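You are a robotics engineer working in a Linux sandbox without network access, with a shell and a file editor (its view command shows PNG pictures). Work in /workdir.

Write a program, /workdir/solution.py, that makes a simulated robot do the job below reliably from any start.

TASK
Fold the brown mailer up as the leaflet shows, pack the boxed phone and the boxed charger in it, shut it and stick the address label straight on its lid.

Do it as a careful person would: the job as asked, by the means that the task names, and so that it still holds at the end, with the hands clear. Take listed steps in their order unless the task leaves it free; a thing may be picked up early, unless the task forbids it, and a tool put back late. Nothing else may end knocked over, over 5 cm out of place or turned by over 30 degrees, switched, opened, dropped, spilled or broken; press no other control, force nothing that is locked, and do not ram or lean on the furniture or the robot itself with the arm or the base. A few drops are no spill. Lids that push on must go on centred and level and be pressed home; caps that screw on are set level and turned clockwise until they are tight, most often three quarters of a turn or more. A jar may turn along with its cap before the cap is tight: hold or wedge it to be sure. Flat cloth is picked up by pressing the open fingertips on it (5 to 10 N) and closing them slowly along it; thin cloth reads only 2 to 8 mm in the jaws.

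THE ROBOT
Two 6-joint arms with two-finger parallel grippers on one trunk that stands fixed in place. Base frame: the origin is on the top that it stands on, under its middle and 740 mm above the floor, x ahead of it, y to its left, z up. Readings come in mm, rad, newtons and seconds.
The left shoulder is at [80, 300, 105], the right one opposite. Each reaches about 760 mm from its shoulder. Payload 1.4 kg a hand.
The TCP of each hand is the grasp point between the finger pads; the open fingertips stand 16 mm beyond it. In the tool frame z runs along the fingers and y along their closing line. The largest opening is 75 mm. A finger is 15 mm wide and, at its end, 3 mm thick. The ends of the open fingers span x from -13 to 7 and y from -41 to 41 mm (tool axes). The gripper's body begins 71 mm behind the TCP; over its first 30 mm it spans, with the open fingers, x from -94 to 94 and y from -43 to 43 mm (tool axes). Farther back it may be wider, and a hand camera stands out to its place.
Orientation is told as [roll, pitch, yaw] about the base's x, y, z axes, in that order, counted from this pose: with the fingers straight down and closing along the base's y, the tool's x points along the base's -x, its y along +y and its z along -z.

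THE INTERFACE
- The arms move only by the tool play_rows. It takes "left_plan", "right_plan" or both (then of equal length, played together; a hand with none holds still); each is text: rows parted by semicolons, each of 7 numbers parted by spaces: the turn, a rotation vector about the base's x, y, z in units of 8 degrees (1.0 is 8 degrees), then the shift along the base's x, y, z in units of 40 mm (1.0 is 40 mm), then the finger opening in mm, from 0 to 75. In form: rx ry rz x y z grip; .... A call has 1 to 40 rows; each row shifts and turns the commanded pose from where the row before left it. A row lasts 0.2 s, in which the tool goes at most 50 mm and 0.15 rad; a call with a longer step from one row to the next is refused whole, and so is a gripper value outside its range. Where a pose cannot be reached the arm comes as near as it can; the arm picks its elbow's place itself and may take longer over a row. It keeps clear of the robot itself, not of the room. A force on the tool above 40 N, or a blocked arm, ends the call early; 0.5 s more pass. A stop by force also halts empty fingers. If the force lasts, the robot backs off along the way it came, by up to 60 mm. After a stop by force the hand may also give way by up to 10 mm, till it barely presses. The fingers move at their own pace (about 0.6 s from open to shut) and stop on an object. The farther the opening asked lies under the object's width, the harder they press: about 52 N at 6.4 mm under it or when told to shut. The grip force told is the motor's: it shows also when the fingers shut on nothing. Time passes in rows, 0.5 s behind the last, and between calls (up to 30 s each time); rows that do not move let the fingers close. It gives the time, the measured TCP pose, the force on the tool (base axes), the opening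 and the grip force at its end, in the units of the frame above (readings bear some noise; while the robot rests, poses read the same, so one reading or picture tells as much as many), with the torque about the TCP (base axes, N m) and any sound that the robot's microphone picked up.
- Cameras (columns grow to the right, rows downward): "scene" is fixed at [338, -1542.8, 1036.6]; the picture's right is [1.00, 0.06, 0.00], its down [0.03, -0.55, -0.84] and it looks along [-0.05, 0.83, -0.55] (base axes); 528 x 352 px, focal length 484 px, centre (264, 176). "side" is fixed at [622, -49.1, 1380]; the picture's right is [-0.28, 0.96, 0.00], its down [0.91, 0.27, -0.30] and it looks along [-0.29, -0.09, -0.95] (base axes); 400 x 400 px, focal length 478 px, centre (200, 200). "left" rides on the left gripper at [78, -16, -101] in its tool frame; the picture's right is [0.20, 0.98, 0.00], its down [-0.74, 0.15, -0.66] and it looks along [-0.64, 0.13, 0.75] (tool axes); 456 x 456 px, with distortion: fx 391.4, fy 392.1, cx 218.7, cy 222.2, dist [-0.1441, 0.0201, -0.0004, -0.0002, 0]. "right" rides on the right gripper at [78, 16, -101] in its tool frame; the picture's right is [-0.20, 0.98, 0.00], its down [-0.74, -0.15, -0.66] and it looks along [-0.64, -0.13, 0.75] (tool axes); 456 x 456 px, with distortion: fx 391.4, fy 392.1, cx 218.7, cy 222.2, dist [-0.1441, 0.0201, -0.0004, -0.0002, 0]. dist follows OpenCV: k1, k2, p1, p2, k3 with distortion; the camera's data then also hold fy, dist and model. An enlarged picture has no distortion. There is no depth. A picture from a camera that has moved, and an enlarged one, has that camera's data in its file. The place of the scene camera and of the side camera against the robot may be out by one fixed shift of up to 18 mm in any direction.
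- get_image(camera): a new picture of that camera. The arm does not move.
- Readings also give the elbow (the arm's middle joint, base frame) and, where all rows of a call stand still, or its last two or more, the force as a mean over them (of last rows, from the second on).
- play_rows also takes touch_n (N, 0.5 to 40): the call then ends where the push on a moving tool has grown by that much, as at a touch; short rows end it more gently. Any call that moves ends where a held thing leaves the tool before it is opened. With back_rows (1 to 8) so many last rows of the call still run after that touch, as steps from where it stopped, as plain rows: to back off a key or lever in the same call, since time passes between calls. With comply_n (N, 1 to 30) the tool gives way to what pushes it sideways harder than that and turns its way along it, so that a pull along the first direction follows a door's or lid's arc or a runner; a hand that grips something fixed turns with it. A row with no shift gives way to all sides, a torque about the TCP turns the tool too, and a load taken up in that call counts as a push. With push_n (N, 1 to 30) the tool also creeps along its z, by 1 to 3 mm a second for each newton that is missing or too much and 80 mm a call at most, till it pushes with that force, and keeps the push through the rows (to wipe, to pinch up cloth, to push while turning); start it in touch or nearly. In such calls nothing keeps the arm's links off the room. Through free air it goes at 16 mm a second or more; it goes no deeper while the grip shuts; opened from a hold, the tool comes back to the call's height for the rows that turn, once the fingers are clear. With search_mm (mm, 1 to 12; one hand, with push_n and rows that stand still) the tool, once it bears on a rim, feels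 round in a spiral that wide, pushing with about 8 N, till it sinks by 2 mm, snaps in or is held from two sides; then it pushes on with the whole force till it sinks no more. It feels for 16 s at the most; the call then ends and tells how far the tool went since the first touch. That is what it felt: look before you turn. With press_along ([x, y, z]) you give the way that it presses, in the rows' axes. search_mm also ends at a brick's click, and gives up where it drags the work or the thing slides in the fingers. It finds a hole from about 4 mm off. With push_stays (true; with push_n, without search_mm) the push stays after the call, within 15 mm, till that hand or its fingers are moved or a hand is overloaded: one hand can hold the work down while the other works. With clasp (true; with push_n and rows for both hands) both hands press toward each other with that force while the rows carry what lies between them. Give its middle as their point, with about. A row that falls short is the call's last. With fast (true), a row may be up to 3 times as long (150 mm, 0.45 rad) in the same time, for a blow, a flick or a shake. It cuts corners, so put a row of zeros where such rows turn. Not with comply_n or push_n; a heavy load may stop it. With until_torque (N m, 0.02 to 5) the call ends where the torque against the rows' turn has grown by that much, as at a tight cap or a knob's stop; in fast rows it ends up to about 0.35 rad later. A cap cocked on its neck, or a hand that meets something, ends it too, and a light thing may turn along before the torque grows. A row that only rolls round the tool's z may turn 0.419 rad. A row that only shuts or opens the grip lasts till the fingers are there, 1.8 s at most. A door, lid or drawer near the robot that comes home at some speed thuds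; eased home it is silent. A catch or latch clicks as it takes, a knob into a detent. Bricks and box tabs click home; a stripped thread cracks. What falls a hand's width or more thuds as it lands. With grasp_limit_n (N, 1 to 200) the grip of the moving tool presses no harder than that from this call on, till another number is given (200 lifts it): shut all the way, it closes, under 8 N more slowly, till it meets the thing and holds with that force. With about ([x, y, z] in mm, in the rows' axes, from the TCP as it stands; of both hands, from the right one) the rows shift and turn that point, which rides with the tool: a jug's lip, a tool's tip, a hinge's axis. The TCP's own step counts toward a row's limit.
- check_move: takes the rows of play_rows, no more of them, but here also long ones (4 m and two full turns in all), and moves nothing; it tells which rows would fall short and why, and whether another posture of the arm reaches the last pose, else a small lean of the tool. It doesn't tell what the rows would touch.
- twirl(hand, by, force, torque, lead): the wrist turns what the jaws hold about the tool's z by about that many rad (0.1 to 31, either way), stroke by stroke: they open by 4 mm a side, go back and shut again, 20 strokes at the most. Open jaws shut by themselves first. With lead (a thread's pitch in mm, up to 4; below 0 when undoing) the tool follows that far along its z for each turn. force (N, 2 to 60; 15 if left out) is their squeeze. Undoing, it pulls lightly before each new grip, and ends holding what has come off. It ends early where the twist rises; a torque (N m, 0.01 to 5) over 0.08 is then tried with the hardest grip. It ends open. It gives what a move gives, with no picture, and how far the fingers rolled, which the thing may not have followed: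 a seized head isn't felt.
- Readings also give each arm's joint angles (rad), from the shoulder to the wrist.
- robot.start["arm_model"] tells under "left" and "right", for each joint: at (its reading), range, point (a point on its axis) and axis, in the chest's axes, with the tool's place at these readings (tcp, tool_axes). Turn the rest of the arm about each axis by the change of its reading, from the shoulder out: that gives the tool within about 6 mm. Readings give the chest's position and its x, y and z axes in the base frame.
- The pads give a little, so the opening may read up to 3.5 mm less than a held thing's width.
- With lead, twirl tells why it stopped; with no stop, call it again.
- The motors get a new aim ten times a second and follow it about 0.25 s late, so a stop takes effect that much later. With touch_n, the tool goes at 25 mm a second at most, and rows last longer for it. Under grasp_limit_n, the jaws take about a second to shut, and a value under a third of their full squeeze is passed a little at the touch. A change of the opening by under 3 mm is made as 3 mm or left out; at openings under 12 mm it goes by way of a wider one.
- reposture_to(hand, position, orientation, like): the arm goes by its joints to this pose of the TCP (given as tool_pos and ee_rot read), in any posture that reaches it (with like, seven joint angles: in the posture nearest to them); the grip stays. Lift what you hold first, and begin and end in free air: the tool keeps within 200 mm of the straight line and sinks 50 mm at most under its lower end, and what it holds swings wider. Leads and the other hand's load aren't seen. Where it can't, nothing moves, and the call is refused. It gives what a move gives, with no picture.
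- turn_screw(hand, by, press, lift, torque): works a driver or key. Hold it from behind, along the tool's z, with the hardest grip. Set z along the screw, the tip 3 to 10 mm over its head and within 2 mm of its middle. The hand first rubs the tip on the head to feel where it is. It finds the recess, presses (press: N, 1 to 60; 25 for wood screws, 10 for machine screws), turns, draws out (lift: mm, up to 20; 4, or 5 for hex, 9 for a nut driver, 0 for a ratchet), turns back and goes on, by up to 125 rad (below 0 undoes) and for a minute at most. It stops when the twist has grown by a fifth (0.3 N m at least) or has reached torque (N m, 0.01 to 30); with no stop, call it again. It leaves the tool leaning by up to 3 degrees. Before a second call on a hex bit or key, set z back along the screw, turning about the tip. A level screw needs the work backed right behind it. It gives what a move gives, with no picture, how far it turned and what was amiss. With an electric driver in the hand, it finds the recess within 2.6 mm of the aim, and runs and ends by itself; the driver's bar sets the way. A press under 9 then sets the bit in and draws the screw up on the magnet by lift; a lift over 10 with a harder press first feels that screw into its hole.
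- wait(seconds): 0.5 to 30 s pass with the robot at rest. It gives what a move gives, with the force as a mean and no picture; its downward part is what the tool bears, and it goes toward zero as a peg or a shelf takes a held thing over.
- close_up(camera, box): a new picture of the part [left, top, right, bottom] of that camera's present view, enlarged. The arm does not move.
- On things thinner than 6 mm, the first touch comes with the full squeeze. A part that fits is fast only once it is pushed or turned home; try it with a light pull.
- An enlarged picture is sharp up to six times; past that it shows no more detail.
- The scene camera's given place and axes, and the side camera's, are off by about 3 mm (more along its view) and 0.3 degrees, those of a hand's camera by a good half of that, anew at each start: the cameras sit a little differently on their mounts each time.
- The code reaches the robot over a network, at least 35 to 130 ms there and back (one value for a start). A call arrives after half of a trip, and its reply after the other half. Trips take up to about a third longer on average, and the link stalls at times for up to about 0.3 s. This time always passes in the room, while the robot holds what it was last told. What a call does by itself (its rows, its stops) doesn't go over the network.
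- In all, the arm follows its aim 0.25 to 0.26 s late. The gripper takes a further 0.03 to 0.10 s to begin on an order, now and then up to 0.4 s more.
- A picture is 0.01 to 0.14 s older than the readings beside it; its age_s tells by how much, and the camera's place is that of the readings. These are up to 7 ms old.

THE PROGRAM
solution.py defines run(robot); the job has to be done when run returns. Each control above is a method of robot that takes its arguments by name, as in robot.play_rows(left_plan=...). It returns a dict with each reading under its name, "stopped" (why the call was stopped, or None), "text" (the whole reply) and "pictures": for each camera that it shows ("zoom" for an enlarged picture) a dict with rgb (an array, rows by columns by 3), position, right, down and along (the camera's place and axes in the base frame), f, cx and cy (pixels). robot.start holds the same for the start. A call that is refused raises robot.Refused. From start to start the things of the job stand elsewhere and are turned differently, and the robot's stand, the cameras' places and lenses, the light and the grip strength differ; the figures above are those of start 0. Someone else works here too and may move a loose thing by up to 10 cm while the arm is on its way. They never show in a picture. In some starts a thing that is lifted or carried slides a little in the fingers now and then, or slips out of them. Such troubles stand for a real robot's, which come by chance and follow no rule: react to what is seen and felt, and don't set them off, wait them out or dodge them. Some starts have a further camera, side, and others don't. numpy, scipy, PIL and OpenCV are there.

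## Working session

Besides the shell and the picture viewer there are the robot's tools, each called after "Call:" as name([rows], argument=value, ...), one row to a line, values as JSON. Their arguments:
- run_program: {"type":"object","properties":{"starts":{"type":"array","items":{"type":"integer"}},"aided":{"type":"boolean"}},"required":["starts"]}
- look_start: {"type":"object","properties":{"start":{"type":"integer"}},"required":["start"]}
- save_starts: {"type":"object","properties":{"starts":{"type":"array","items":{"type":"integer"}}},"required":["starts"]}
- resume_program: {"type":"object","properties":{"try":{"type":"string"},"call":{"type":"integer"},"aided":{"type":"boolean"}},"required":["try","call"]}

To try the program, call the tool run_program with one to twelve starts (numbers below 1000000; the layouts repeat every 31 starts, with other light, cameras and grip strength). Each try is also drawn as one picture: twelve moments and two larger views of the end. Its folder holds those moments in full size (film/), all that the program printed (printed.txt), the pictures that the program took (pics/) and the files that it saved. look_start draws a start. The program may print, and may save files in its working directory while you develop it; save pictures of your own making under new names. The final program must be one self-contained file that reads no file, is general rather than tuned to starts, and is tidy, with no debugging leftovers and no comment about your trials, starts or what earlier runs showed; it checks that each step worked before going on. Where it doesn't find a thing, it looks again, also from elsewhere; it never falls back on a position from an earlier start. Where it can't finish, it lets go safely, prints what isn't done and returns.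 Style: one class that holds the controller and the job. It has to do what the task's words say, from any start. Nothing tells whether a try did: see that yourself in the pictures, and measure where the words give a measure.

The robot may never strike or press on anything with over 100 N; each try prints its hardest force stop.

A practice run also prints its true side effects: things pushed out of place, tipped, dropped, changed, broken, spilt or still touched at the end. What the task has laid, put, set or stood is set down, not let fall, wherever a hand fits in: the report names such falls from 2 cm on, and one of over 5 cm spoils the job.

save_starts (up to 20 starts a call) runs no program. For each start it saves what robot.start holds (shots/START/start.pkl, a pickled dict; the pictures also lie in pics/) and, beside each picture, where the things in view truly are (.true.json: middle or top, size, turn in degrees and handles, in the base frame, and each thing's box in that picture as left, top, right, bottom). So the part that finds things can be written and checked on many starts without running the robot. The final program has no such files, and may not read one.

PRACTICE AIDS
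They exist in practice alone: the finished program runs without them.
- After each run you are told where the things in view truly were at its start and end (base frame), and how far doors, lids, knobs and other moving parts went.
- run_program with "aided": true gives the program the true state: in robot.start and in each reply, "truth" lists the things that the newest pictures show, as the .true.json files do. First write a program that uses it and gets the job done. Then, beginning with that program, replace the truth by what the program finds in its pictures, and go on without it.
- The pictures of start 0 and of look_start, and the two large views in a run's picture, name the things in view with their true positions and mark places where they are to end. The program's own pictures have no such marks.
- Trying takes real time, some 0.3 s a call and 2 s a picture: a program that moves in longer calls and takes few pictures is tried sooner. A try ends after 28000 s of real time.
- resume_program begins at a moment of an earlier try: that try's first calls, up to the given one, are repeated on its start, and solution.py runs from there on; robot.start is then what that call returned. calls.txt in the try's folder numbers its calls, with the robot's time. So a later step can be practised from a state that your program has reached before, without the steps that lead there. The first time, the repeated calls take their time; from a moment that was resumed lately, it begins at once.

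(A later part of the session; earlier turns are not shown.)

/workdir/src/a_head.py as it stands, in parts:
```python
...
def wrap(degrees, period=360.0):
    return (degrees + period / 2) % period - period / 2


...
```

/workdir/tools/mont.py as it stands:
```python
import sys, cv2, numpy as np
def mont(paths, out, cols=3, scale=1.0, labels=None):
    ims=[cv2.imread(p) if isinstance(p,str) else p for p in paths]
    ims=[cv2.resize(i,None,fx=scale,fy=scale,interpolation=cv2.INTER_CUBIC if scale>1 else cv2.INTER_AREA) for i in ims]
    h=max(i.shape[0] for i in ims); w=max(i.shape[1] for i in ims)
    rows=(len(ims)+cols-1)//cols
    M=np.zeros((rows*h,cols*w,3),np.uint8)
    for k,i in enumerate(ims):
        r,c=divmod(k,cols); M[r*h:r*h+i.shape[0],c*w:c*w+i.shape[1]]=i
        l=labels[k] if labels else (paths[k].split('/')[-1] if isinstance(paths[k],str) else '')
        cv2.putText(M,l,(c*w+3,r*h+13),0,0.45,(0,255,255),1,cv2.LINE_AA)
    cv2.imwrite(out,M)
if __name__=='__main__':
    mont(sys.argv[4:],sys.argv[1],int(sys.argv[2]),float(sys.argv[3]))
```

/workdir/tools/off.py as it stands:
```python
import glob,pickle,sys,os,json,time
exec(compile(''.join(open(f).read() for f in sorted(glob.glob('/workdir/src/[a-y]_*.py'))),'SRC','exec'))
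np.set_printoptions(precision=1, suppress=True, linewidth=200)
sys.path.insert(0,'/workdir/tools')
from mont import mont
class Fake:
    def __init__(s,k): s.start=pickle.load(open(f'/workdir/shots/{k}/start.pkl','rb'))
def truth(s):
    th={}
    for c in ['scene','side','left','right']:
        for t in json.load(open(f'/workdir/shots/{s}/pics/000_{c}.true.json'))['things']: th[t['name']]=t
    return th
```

View /workdir/start0/pics/000_scene.png

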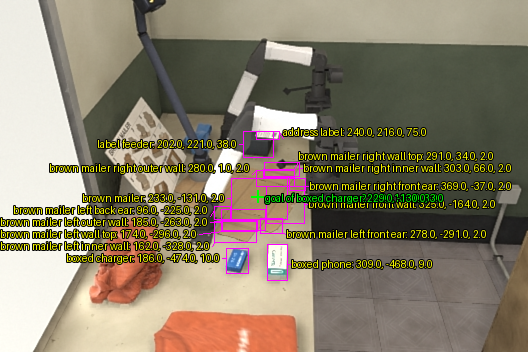

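```bash
cd /workdir && cat tools/dry.py; cat tools/sub.py; for i in 5 6 7 8; do echo "--- x$i"; cat dev/x$i.py | head -40; done; for r in 046 048 050 052 054 056 057 058 059; do ls -d runs/${r}_* | head -1; done; ls runs/059_start13
```

```text
# dry run of solution.py on a perfect, contact-free robot: python3 tools/dry.py START
import sys,os,pickle,json,numpy as np
k=int(sys.argv[1]); G={}; os.makedirs('/tmp/dry',exist_ok=True); os.chdir('/tmp/dry'); exec(open('/workdir/solution.py').read(),G)
from scipy.spatial.transform import Rotation as Rot
class Robot:
    dry=1
    class Refused(Exception): pass
    def __init__(s):
        s.start=pickle.load(open(f'/workdir/shots/{k}/start.pkl','rb')); th={}
        for c in ['scene','side','left','right']:
            for t in json.load(open(f'/workdir/shots/{k}/pics/000_{c}.true.json'))['things']: th[t['name']]=t
        s.j=G['MailerJob'](s); s.P={h:s.j.read_pose(h) for h in G['HANDS']}; s.r=dict(s.start,text='')
        if 'STATE' in G:
            st=pickle.loads(G['zlib'].decompress(G['base64'].b64decode(G['STATE']))); s.P=dict(st['sent']); s.upd(); s.r['time']=1; s.start=dict(s.r)
        else: s.start['truth']=list(th.values())
    def upd(s):
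        for h,P in s.P.items():
            q=s.j.solve(h,P)[0]; s.r[h+'_joint angles']=np.insert(q,2,0); s.r[h+'_tool_pos']=P[:3,3].copy(); s.r[h+'_ee_rot']=Rot.from_matrix(P[:3,:3]@G['TOOL_DOWN']).as_euler('xyz')
    def play_rows(s,left_plan=None,right_plan=None,**kw):
        s.r=dict(s.r)
        for h,p in(('left',left_plan),('right',right_plan)):
            for row in (p.split(';') if p else []):
                v=np.array(row.split(),float); assert np.linalg.norm(v[:3])*8<8.6 and np.linalg.norm(v[3:6])<1.25,row
                s.P[h]=G['pose'](G['rotation'](v[:3]*8)@s.P[h][:3,:3],s.P[h][:3,3]+v[3:6]*40); s.r[h+'_gripper_width']=v[6]
        s.r['time']+=0.5+0.2*len((left_plan or right_plan).split(';')); s.upd(); return s.r
    def wait(s,seconds): return s.r
    def close_up(s,camera,box): return dict(s.r,pictures={'zoom':dict(rgb=np.zeros((9,9,3),np.uint8))})
    def get_image(s,camera): return dict(s.r,pictures={camera:dict(rgb=np.zeros((9,9,3),np.uint8))})
G['run'](Robot())
print(''.join(l for l in open('log.txt') if not l.startswith(('#','  T#','MARK'))))
def sub(f,*pairs):
    s=open(f).read()
    for a,b in zip(pairs[::2],pairs[1::2]):
        assert a in s,(f,a); s=s.replace(a,b)
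    open(f,'w').write(s)
def cut(f,a,b,new):
    s=open(f).read(); i=s.index(a); j=s.index(b,i) if b else len(s); open(f,'w').write(s[:i]+new+s[j:])
--- x5
def exp(c):
    c.box=flat_pose(328,101,100); c.folds.update(back=76,lid=-25)
    away(c,'left'); carry2(c,'right',flat_pose(303,-60,160),60,1,28); c.see('S3',rad=330); c.sync()
    hold(c,'right',(0,45),side_axes(1,25,10),20,0)
    ear(c,'left',-1,1); ear(c,'left',-1,-1); c.see('ears',rad=170); c.mark('ears')
--- x6
def exp(c):
    things(c); rise(c,'right',70); carry2(c,'right',flat_pose(322,-120,155),40,1,15); c.see('moved',show=False); c.sync()
    hold(c,'right',(0,45),side_axes(1,15,10),22,0); c.see('held',show=False); c.sync(); c.mark('ears')
    side(c,'left',-1,X=-25,lean=20)
--- x7
def exp(c):
    c.box=flat_pose(328,101,100); c.folds.update(back=76,lid=-25); things(c)
    hold(c,'left',(30,10),tool_axes(90,10,-12),20,0)
    crease(c,'right',-1,-40)
    c.nudge('right',c.box[:3,0]*-30); rise(c,'left',60); c.see('end',show=False); c.sync(); away(c,'left')
    carry2(c,'right',flat_pose(322,-100,155),60,1,28); c.see('S3',show=False); c.sync()
    hold(c,'right',(25,45),tool_axes(90,18),22,0); c.see('held',show=False); c.sync()
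    ear(c,'left',-1,1,show=False); ear(c,'left',-1,-1,show=False); c.mark('ears')
    stand_lid(c,'left',-1); nudge_front(c,'left',-1); c.mark('ready')
    side(c,'left',-1,X=-15,X2=15,lean=25)
--- x8
def exp(c):
    c.see('s',show=False); c.sync(); c.things.pop('phone',None); c.travel('left',tip_pose(tool_axes(180,20),[200,480,200])); take_label(c,['right']); c.mark('label'); c.shown=0
    import os,glob; [os.remove(f) for f in glob.glob('v_*')]
    lay_label(c); c.mark('laid')
runs/046_start13
runs/048_start13
runs/050_start13
runs/052_start13
runs/054_start13
runs/056_start13
runs/057_start13
runs/058_start13
runs/059_start13
calls.txt
film
film.png
log.txt
mark_label.txt
mark_laid.txt
mark_pressed.txt
pics
printed.txt
rec.pkl
solution.py
v_01_over.png
v_02_over.png
v_03_down.png
v_04_down.png
v_05_pressed.png
v_06_open.png
v_07_open.png
v_08_out.png
v_09_out.png
v_10_out.png
v_11_out.png
v_12_free.png
v_13_end.png
```

```bash
cd /workdir && for r in 040 041 042 043 044 045 046 047 048 049 050 051 052 053 054 055 056 057 058; do f=runs/${r}_start13/solution.py; echo "--- $r"; awk '/^def exp\(c\)/{buf=""; on=1} on{ if($0 ~ /^STATE/ || ($0 ~ /^def / && $0 !~ /^def exp/)){on=0} else buf=buf"\n"$0 } END{print buf}' $f | cut -c1-260 | tail -n +3 | head -9; done
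```

```text
--- 040
    hold(c,'right',(-20,35),tool_axes(90,15,0),20,0)
    h='left'; f=1; Y=-10; R=tool_axes(90,0,-52); n='front'; g=(10,12,12); a0=c.folds[n]
    arc=lambda a,r,off=0:vec(f*(66.4+r*cos(a)+off*sin(a)),Y,1.5+r*sin(a)-off*cos(a))
    W=plan(c,h,[(arc(a0,50,35)+[0,0,10],R,g,{})]+[(arc(a,50,-2),R,g,{}) for a in np.linspace(a0,135,6)],skip=[n,'lid','flap',('wing',1),('wing',-1),(n+' ear',1),(n+' ear',-1)],tag='over')
    c.travel(h,W[0],0); c.state('travelled'); c.see('a',rad=300); c.see('a','scene',rad=300)
    for P in W[1:4]:
        c.move(h,P,step=10); c.state('w'); c.log(np.degrees(c.joints('left')),np.degrees(c.solve(h,P)[0]),c.clearances(h,P,c.solve(h,P)[0],c.surroundings(),0,c.balls_now('right'))[1])
    c.see('b',rad=300);c.see('b','scene',rad=300)
--- 041
    rise(c,'right',80); away(c,'right'); c.sync()
    carry2(c,'left',flat_pose(325,-10,205),-50,-1,28); c.see('S4',show=False); c.sync()
    hold(c,'left',(15,-40),tool_axes(-90,15),22,0); c.see('held',show=False); c.sync()
    ear(c,'right',1,1); ear(c,'right',1,-1); c.mark('ears2')
    side(c,'right',1); rise(c,'left',80); c.mark('side2')
--- 042
    side(c,'right',1); rise(c,'left',80); c.see('done',rad=220,c=(-40,0,80)); c.see('done','scene',rad=220,c=(-40,0,80)); c.mark('side2')
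--- 043
    h='right'; s=1; c.sync()
    def fine(tag): c.zoom('side',apply(c.box,(0,s*100,20)),90); c.log(tag,c.opening(h),[c.truth['right '+k]['now'] for k in('outer wall','wall top','inner wall')])
    P=c.box@tip_pose(side_axes(s,0,20),[5,s*102,72])
    c.move(h,up(P,15),grip=0); c.move(h,P,step=6,tag='over')
    for k in range(5):
        c.nudge(h,[0,0,-4],step=2,tag='press'); fine('p')
        if 'click' in c.reading['text']: break
    rise(c,h,40); fine('off'); c.sync(); c.mark('side2')
    away(c,'right'); away(c,'left'); c.see('done',rad=220,c=(-40,0,80)); c.see('done','scene',rad=220,c=(-40,0,80)); c.mark('box')
--- 044
    h='right'; s=1; c.sync()
    sk=[(n,s) for n in('outer','rim','inner','front ear','back ear')]
    def at(Y,z,w): return c.reach(h,apply(c.box,[15,s*Y,z]),c.box[:3,:3]@side_axes(s,0,25),(0,12,0),c.surroundings(skip=sk),opening=w,margin=0)[0]
    def fine(tag): c.zoom('side',apply(c.box,(0,s*100,20)),90); c.log(tag,c.opening(h),[c.truth['right '+k]['now'] for k in('outer wall','wall top','inner wall')])
    c.move(h,at(105,85,30),grip=30); c.move(h,at(105,34,30),step=8)
    for g in(4,2,10):
        c.move(h,grip=0,rest=6,grasp_limit_n=g,tag='sq'); fine('squeeze')
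        hit=False
        for k in range(3): c.nudge(h,[0,0,-6],step=2,tag='down'); hit|='click' in c.reading['text']; fine('down')
--- 045
    c.see('s',c=(-60,0,130),show=False); c.sync()
    hold(c,'right',(25,60),tool_axes(90,12),20,0)
    flap(c,'left',-1); c.mark('flap')
    wing(c,'left',-1,last=103); c.mark('wing1')
--- 046
    c.see('s',c=(-60,0,130),show=False); c.sync()
    carry2(c,'left',flat_pose(315,0,180),-50,-1,28); c.see('S5',show=False); c.sync()
    hold(c,'right',(25,65),tool_axes(90,15),20,0)
    flap(c,'left',-1,t=65)
    wing(c,'left',-1); rise(c,'right',80); away(c,'right'); c.sync()
    hold(c,'left',(25,-65),tool_axes(-90,15),20,0)
    wing(c,'right',1,secs2=0); rise(c,'left',80); away(c,'left'); c.see('end',c=(-60,0,130)); c.sync(); c.mark('wings')
--- 047
    c.see('s',c=(-60,0,130),show=False); c.sync()
    carry2(c,'left',flat_pose(315,0,180),-50,-1,28); c.see('S5',show=False); c.sync()
    hold(c,'right',(25,65),tool_axes(90,15),20,0)
    flap(c,'left',-1,t=65)
    c.mark('flap'); wing(c,'left',-1); rise(c,'right',80); away(c,'right'); c.sync()
    hold(c,'left',(25,-65),tool_axes(-90,15),20,0)
    wing(c,'right',1,secs2=0); rise(c,'left',80); away(c,'left'); c.see('end',c=(-60,0,130)); c.sync(); c.mark('wings')
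--- 048
    c.sync(); things(c)
    carry2(c,'right',flat_pose(250,-10,137),40,1,20); c.see('S6',show=False); c.sync()
    pack(c,'phone',3); pack(c,'charger',21); away(c,'right'); c.see('packed',c=(-30,0,60)); c.mark('packed')
    shut(c,'left',-1); c.mark('shut')
--- 049
    h='left'; s=-1; c.sync(); sk=['lid','flap',('wing',1),('wing',-1)]; n=lambda q:vec(cos(q),sin(q))
    pack(c,'charger',21) if 0 else 0
    def at(lam,off=4,a=25):
        p=vec(-66.4,64.5)+(129.7-a)*n(lam)+off*n(lam+90)
        return ([p[0],0,p[1]],rotation([0,np.interp(lam,[30,111],[0,-30]),0])@tool_axes(90*s,25),(6,25,10),{'lid':90-lam})
    lams=[111,95,80,70,60,55,50,45,40,35,30]
    W=plan(c,h,[at(111,25,-30),at(111,15)]+[at(l) for l in lams],0,skip=sk)
    c.travel(h,W[0],0); c.move(h,W[1],step=8)
    for l,P in zip(lams,W[2:]):
--- 050
    h='right'; s=1; c.see('s',show=False); c.sync(); sk=['lid','flap',('wing',1),('wing',-1)]; n=lambda q:vec(cos(q),sin(q))
    pack(c,'charger',21) if 0 else 0
    def at(lam,off=4,a=25):
        p=vec(-66.4,64.5)+(129.7-a)*n(lam)+off*n(lam+90)
        return ([p[0],0,p[1]],rotation([0,np.interp(lam,[30,111],[-15,-48]),0])@tool_axes(90*s,25),(6,15,10),{'lid':90-lam})
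    lams=[111,95,80,70,60,55,50,45,40,35,30]
    W=plan(c,h,[at(111,25,-30),at(111,15)]+[at(l) for l in lams],0,skip=['lid'])
    c.travel(h,W[0],0); c.move(h,W[1],step=8)
    for l,P in zip(lams,W[2:]):
--- 051
    c.see('s',show=False); c.sync(); shut(c,'right',1); c.mark('shut')
--- 052
    c.see('s',show=False); c.sync(); lid_down(c,'right',1); c.mark('creased'); shut(c,'right',1); c.mark('shut')
--- 053
    c.see('s',show=False); c.sync()
    away(c,'right')
    R=rotation([0,-35,0])@tool_axes(-90,30); Y=-70
    W=plan(c,'left',[([-100,Y,60],R,(12,20,20),{}),([-71,Y,38],R,(12,20,20),{})],skip=['back'],tag='stop')
    c.travel('left',W[0],0); c.move('left',W[1],step=5,tag='stop'); c.see('stop',c=(0,0,80),rad=170); c.sync()
    shut(c,'right',1,Y=-25,F=120); c.mark('shut')
--- 054
    c.see('s',show=False); c.sync()
    R=rotation([0,-35,0])@tool_axes(90,20); Y=0
    W=plan(c,'right',[([-100,Y,60],R,(12,20,20),{}),([-70,Y,36],R,(12,20,20),{})],skip=['back'],tag='stop')
    c.travel('right',W[0],0); c.move('right',W[1],step=5,tag='stop'); c.see('stop',c=(0,0,80),rad=170); c.sync()
    shut(c,'left',-1,t=0,Y=0,F=120); c.mark('shut')
--- 055
    c.see('s',show=False); c.sync()
    R=rotation([0,-35,0])@tool_axes(90,20); Y=0
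    W=plan(c,'right',[([-100,Y,60],R,(12,20,20),{}),([-70,Y,36],R,(12,20,20),{})],skip=['back'],tag='stop')
    c.travel('right',W[0],0); c.move('right',W[1],step=5,tag='stop'); c.see('stop',c=(0,0,80),rad=170); c.sync()
    shut(c,'left',-1,t=0,Y=0,F=120); c.mark('shut')
--- 056
    c.anchor('right'); c.nudge('right',c.box[:3,:3]@vec(-30,0,30)); away(c,'right')
    c.travel('left',tip_pose(tool_axes(180,20),[330,130,170])); c.mark('clear')
    c.log(c.truth['address label']); c.log(c.truth['label feeder'])
    c.zoom('side',[350,343,70],90,'feeder'); c.zoom('scene',[350,343,70],100,'feeder')
    c.travel('left',tip_pose(tool_axes(0,-10),[365,343,130])); c.pic('left','top')
    c.travel('left',tip_pose(tool_axes(-90,20),[400,320,100])); c.pic('left','side')
--- 057
    c.see('s',show=False); c.sync(); c.things.pop('phone',None); take_label(c); c.mark('label')
--- 058
    lay_label(c); c.mark('laid')
```

```bash
cd /workdir && python3 - <<'E'
exec(open('tools/off.py').read())
for k in range(31):
    t=truth(k); m=t['brown mailer']
    def g(n): 
        x=t.get(n); return f"{x['centre'][0]:4.0f},{x['centre'][1]:5.0f},{x['yaw']:4.0f}" if x else '   -'
    f=Fake(k)
    print(k,f"box {m['centre'][0]:4.0f},{m['centre'][1]:5.0f},{wrap(m['yaw']-90,180):4.0f}",'|ph',g('boxed phone'),'|ch',g('boxed charger'),'|lab',g('address label'),'side' in f.start['pictures'])
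E
```

```text
0 box  233, -131, -20 |ph  309, -468,  90 |ch  186, -474,-100 |lab  240,  216,  83 True
1 box  293, -226,   1 |ph  299, -630, 112 |ch  157, -593, 177 |lab  287,  117, 102 True
2 box  251, -228,  29 |ph  312, -614,-166 |ch  173, -538,  15 |lab  240,  167,  74 True
3 box  270, -182,  27 |ph  313, -671,  99 |ch  131, -635,-149 |lab  192,  113,  70 True
4 box  263,   59,   3 |ph  286, -313,-107 |ch  154, -248,  93 |lab  242,  392,  80 True
5 box  312, -187,  -8 |ph  280, -626,  62 |ch  134, -594,  91 |lab  258,  169,  84 True
6 box  233,  133,  13 |ph  258, -230, -36 |ch  147, -195, -91 |lab  250,  514,  77 True
7 box  248, -196, -35 |ph  311, -659,  -6 |ch  163, -582, -59 |lab  286,  155,  90 True
8 box  239, -241, -25 |ph  276, -662, -92 |ch  153, -600,  90 |lab  181,   91,  54 True
9 box  271, -229, -17 |ph  318, -631, -31 |ch  161, -581,  18 |lab  182,   96, 111 True
10 box  246, -210, -20 |ph  317, -620, 155 |ch  171, -581, -68 |lab  219,  191,  89 True
11 box  303, -208,   0 |ph  272, -644, 174 |ch  180, -541, -75 |lab  371,  167,  85 True
12 box  237, -206,  34 |ph  285, -567,  33 |ch  147, -605, 131 |lab  274,  160,  99 True
13 box  262,   17,   2 |ph  286, -343,-174 |ch  173, -410,  87 |lab  367,  341,  83 True
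14 box  238, -233,   6 |ph  268, -674, 109 |ch  148, -605,-168 |lab  211,  172,  86 True
15 box  223, -184, -10 |ph  272, -572, 122 |ch  114, -630, 125 |lab  252,  181,  99 True
16 box  305, -149,   4 |ph  281, -654,  83 |ch  167, -546,  27 |lab  355,  155,  71 True
17 box  282, -210,  17 |ph  276, -653,  87 |ch  161, -545, 152 |lab  251,  169,  90 True
18 box  260, -190,  20 |ph  315, -612, -95 |ch  194, -588, -41 |lab  176,  144, 107 True
19 box  256, -159, -24 |ph  310, -454, -15 |ch  158, -498,  69 |lab  257,  256,  88 True
20 box  291, -220,  -6 |ph  280, -664,  86 |ch  131, -609,  67 |lab  302,  176,  83 True
21 box  249,   18,  27 |ph  289, -396, -22 |ch  171, -386, -81 |lab  326,  293,  87 True
22 box  265, -153, -16 |ph  280, -602,-102 |ch  152, -495, -33 |lab  180,  131, 102 True
23 box  280, -226,  24 |ph  290, -663,  82 |ch  167, -636, -29 |lab  215,  122,  88 True
24 box  281, -220,  25 |ph  295, -641,  75 |ch  185, -605,  65 |lab  243,   87,  80 True
25 box  265, -232, -18 |ph  246, -620, -70 |ch  135, -629,  -9 |lab  161,  124, 107 True
26 box  310, -238,  -9 |ph  282, -614,-145 |ch  129, -553,  99 |lab  233,  138, 124 True
27 box  271, -250, -30 |ph  275, -595,  94 |ch  164, -541,  96 |lab  354,   88,  89 True
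28 box  249, -290,  -3 |ph  315, -657,-119 |ch  142, -611, -59 |lab  332,  119, 114 True
29 box  273, -234,  23 |ph  320, -620,-139 |ch  151, -635, 126 |lab  297,  105,  69 True
30 box  229,  -73, -31 |ph  319, -525,-109 |ch  168, -498, 142 |lab  251,  267,  99 True
```

```bash
cd /workdir && for r in 034 035 036 037 038 039; do f=runs/${r}_start13/solution.py; echo "--- $r"; awk '/^def exp\(c\)/{buf=""; on=1} on{ if($0 ~ /^STATE/ || ($0 ~ /^def / && $0 !~ /^def exp/)){on=0} else buf=buf"\n"$0 } END{print buf}' $f | cut -c1-230 | tail -n +3 | head -8; cut -c1-170 runs/${r}_start13/log.txt | grep -v '^#' | head -14; done
```

```text
--- 034
    setup(c); things(c)
    R=tool_axes(110,15); P=c.box@tip_pose(R,[-20,0,7])
    c.travel('left',up(P,25),60); c.move('left',P)
    c.move('left',rest=5,push_n=8); c.nudge('left',[60,0,0],step=4,rest=2,push_n=8,tag='drag'); rise(c,'left',25)
    c.see('drag',show=False); c.sync()
    hold(c,'left',(-40,55),tool_axes(110,15),20,0)
    Y=-45; g=(10,10,10); h='right'
    arc=lambda a,r:vec(66.4+r*cos(a),Y,r*sin(a))
  T#6 drag [293.  15.   2.] 2 0 
  plan hold l 0/0.0
  plan  r 0/1.1 0/0.6 0/0.0 0/0.0 0/0.0 0/0.0 0/0.0 0/0.0 0/0.0 0/0.0 0/0.0 0/0.0
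  T#13 145 [288.  14.   2.] 0 0 front=127
   >> stopped in row 2 (right hand): the force on the tool passed its limit at 44 N (the readings are from after the stop); the commanded pose is now the measured one
  T#27 held [288.  13.   2.] 0 0 front=113 fe-=-1 fe+=-1
  T#31 off [281.  10.   2.] -4 0 front=79 fe-=-1 fe+=-1
  carry trouble [0, 0, 0]
  T#42 S2 [324. 101.   2.] 99 0 front=79 fe-=-1 fe+=-1
MARK S2 43
  plan hold l 0/0.0
  plan  r 0/0.1 0/0.0 0/0.0 0/0.0 0/0.0 0/0.0 0/0.0 0/0.0 0/0.0
  T#51 lid [324. 101.   2.] 99 0 back=13 front=79 fe-=-1 lid=108 fe+=-1
  plan  r 0/0.0 0/0.0 0/0.0 0/0.0 0/0.0 0/0.0 0/0.0 0/0.0 0/0.0 0/0.0 0/0.0
--- 035
    h='right'; c.anchor(h); c.nudge(h,c.box[:3,:3]@vec(-40,0,12),step=8); c.nudge(h,c.box[:3,:3]@vec(-50,0,0),step=8); rise(c,'left',80); c.see('off',show=False); c.sync()
    hold(c,'left',(30,200),tool_axes(0,0,-8),20,0,give=(15,15,60))
    overfold(c,h,-1,0,lambda a:tool_axes(90,0,np.interp(a,[110,140],[56,42])))
    rise(c,'left',80); away(c,'left')
    carry2(c,'right',flat_pose(325,-70,155),60,1,28); c.see('S3',show=False); c.sync(); c.mark('S3')
    hold(c,'right',(-20,70),tool_axes(90,15,-8),20,0)
    overfold(c,'left',1,-50,lambda a:side_axes(-1,15,np.interp(a,[100,140],[45,35])))
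    rise(c,'right',30); hold(c,'right',(20,45),tool_axes(90,15),22,0); c.see('held',show=False); c.sync(); c.mark('walls')
  T#63 off [324. 103.   2.] 100 0 back=62 front=79 lid=-4 fe+=-1
  plan hold l 0/0.0
  plan over r 0/0.0 0/0.0 0/0.0 0/0.0 0/0.0 0/0.0 0/0.0
  T#74 held [315. 154.   2.] 112 0 back=90 front=79 lid=-5 fe+=-1 w+=-2
  T#76 off [315. 154.   2.] 112 0 back=59 front=79 lid=-4 fe+=-1
  carry trouble [8, 0, 0]
  T#89 S3 [321. -68.   2.] 154 0 back=56 front=79 lid=-4 fe+=-1
MARK S3 90
  plan hold r 0/0.0
  plan over l 0/0.0 0/0.0 0/0.0 0/0.0 0/0.0 0/0.0 0/0.0
   >> stopped in row 3 (right hand): the force on the tool passed its limit at 40 N (the readings are from after the stop); the commanded pose is now the measured one
  T#101 held [337. -81.   2.] 149 0 back=54 front=161 fe-=-77 lid=-4? fe+=-77
  T#103 off [337. -81.   2.] 149 0 back=54 front=96 fe-=-44 lid=-4 fe+=-44
  plan hold r 0/0.0
--- 036
    h='right'; bear(c,h,-1,157); B=c.box[:3,:3]
    c.anchor(h); c.nudge(h,B@vec(-25,0,22),step=8); c.nudge(h,B@vec(-70,0,0),step=8); c.see('off',show=False); c.sync()
    H=tool_axes(90,0,60); g=(10,10,10); sk=['back','lid','flap',('wing',1),('wing',-1),('back ear',1),('back ear',-1)]
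    W=plan(c,h,[(p,H,g,{}) for p in([-170,-30,80],[-130,-30,135],[-80,-30,155],[-25,-30,150])],skip=sk)
    c.move(h,*W,step=10,tag='lid'); c.see('lid'); c.take(c.robot.wait(seconds=3)); c.move(h,W[2],W[1],step=10); c.see('lid off',show=False)
    rise(c,'left',80); c.sync(); away(c,'left')
    carry2(c,'right',flat_pose(325,-70,155),60,1,28); c.see('S3',show=False); c.sync(); c.mark('S3')
    hold(c,'right',(-20,35),tool_axes(90,15,0),20,0)
  T#66 held [324. 104.   2.] 100 0 back=159 front=79 be-=-68 lid=-70 be+=-70 fe+=-1
  T#69 off [324. 104.   2.] 100 0 back=90 front=79 be-=-38 lid=-24 be+=-40 fe+=-1
  plan  r 0/0.0 0/0.0 0/0.0 0/0.0
  T#71 lid [324. 103.   2.] 100 0 back=112 front=79 be-=-38 lid=-12 be+=-40 fe+=-1 flap=-1
  T#74 lid off [324. 103.   2.] 100 0 back=93 front=79 be-=-38 lid=-13 be+=-40 fe+=-1 flap=-1
  carry trouble [0, 0, 0]
  T#87 S3 [322. -68.   2.] 154 0 back=86 front=79 be-=-38? lid=-17 be+=-39 fe+=-1 flap=-1?
MARK S3 88
  plan hold r 0/0.0
  plan over l 0/0.6 0/0.2 0/0.1 0/0.1 0/0.1 0/0.0 0/0.0
   >> stopped in row 3 (right hand): the force on the tool passed its limit at 40 N (the readings are from after the stop); the commanded pose is now the measured one
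  T#104 held [336. -77.   2.] 153 0 back=86 front=155 be-=-38? fe-=-59 lid=-17 be+=-39 fe+=-59 flap=-1?
  T#106 off [336. -77.   2.] 153 0 back=86 front=93 be-=-38? fe-=-32 lid=-17 be+=-39 fe+=-32 flap=-1?
  plan hold r 0/0.0
--- 037
    h='left'; s=-1
    sk=[(n,s) for n in('outer','rim','inner','front ear','back ear')]
    def go(Y,z,w,**k):
        P,t,d=c.reach(h,apply(c.box,[15,s*Y,z]),c.box[:3,:3]@side_axes(s,0,25),(0,12,0),c.surroundings(skip=sk),opening=w,margin=0)
        if not c.move(h,P,grip=[w],step=2,**k): c.move(h,P,grip=[w],step=2,**k)
        c.state(f'z{z} w{w}',[h]); c.see(f'z{z}',rad=150,show=False)
    go(99,24,28); go(99,12,28); go(102,20,18); go(105,28,10); go(105,30,6); go(105,22,6); go(105,22,16)
    c.move(h,grip=30); rise(c,h,70); c.see('off',rad=170); c.mark('side1')
  T#156 z24 [337. -78.   2.] 152 0 back=86 front=86 be-=90 fe-=90 i-=60 o-=89 r-=98 lid=-18? be+=-39 fe+=-32 flap=-1?
  T#158 z12 [337. -78.   2.] 152 0 back=86 front=86 be-=90 fe-=90 i-=63 o-=89 r-=98 lid=-18? be+=-39 fe+=-32 flap=-1?
   >> stopped in row 5 (left hand): the held thing left the tool; the commanded pose is now the measured one
  T#161 z20 [337. -78.   2.] 152 0 back=86 front=86 be-=90 fe-=90 i-=97 o-=89 r-=74 lid=-18? be+=-39 fe+=-32 flap=-1?
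   >> stopped in row 5 (left hand): the held thing left the tool; the commanded pose is now the measured one
  T#164 z28 [336. -76.   3.] 153 1 back=86 front=86 be-=90 fe-=90 i-=109 o-=90 r-=71 lid=-18? be+=-39 fe+=-32 o+=1 flap=-1?
  T#166 z30 [336. -76.   3.] 153 1 back=86 front=86 be-=90 fe-=90 i-=110 o-=90 r-=70 lid=-18? be+=-39 fe+=-32 o+=1 flap=-1?
  T#168 z22 [336. -76.   2.] 153 0 back=86 front=86 be-=90 fe-=90 i-=109 o-=90 r-=71 lid=-18? be+=-39 fe+=-32 flap=-1?
  T#170 z22 [336. -76.   2.] 153 0 back=86 front=86 be-=90 fe-=90 i-=109 o-=90 r-=70 lid=-18? be+=-39 fe+=-32 flap=-1?
  T#173 off [336. -76.   2.] 153 0 back=86 front=86 be-=90 fe-=90 i-=109 o-=90 r-=69 lid=-18? be+=-39? fe+=-32 flap=-1?
MARK side1 174
--- 038
    h='left'; s=-1; c.sync()
    sk=[(n,s) for n in('outer','rim','inner','front ear','back ear')]
    W=plan(c,h,[([15,s*105,z],side_axes(s,0,25),(0,12,0),{}) for z in(85,66,60,54,48)],skip=sk)
    c.move(h,W[0],grip=0,rest=3)
    for P in W[1:]:
        c.move(h,P,step=3,tag='press'); c.see('press',rad=150,show=False); c.log([k for k in c.reading if not k.startswith(('left','right'))])
    rise(c,h,70); c.see('off',rad=130); c.sync(); c.mark('side1')
  plan  l 6/3.5 1/0.6 0/0.6 0/1.3 0/1.9
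  T#177 press [336. -76.   2.] 153 0 back=86 front=86 be-=90 fe-=90 i-=109 o-=90 r-=70 lid=-18? be+=-39 fe+=-32 flap=-1?
['stopped', 'text', 'time', 'chest position', 'chest axes', 'stops so far', 'truth', 'pictures']
  T#179 press [336. -76.   2.] 153 0 back=86 front=86 be-=90 fe-=90 i-=109 o-=90 r-=70 lid=-18? be+=-39? fe+=-32 flap=-1?
['stopped', 'text', 'time', 'chest position', 'chest axes', 'stops so far', 'truth', 'pictures']
  T#181 press [336. -76.   2.] 153 0 back=86 front=86 be-=90 fe-=90 i-=109 o-=90 r-=70 lid=-18? be+=-39? fe+=-32 flap=-1?
['stopped', 'text', 'time', 'chest position', 'chest axes', 'stops so far', 'truth', 'pictures']
  T#183 press [336. -76.   2.] 153 0 back=86 front=86 be-=90 fe-=90 i-=109 o-=90 r-=70 lid=-18? be+=-39? fe+=-32 flap=-1?
['stopped', 'text', 'time', 'chest position', 'chest axes', 'stops so far', 'truth', 'pictures']
  T#185 off [336. -75.   2.] 153 0 back=86 front=86 be-=90 fe-=90 i-=109 o-=90 r-=70 lid=-18? be+=-39? fe+=-32 flap=-1?
MARK side1 186
--- 039
    h='left'; s=-1; c.sync()
    sk=[(n,s) for n in('outer','rim','inner','front ear','back ear')]
    def at(Y,z,w): return c.reach(h,apply(c.box,[15,s*Y,z]),c.box[:3,:3]@side_axes(s,0,25),(0,12,0),c.surroundings(skip=sk),opening=w,margin=0)[0]
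    def fine(tag): c.zoom('side',apply(c.box,(0,s*100,20)),90); c.log(tag,c.opening(h),[c.truth['left '+k]['now'] for k in('outer wall','wall top','inner wall')])
    c.move(h,at(105,85,30),grip=30); c.move(h,at(105,34,30),step=8)
    for g in(4,10):
        c.move(h,grip=0,rest=6,grasp_limit_n=g); fine('squeeze')
        for k in range(3): c.nudge(h,[0,0,-6],step=2,tag='down'); fine('down')
squeeze 9.2 [90.0, 69.8, 110.3]
   >> heard: click, click
down 9.5 [90.0, 80.2, 100.1]
down 9.5 [90.0, 80.6, 99.8]
down 9.4 [90.0, 81.7, 98.7]
open 20.4 [89.6, 81.4, 97.8]
squeeze 9.0 [90.1, 81.8, 98.6]
down 9.0 [90.0, 81.8, 98.6]
down 9.0 [90.0, 81.8, 98.6]
down 9.0 [90.0, 81.8, 98.6]
open 20.0 [89.6, 81.6, 97.7]
  T#214 off [336. -75.   2.] 153 0 back=88 front=88 be-=90? fe-=90 i-=98 o-=90 r-=82 lid=-18? be+=-39 fe+=-32 flap=-1?
MARK side1 215
```

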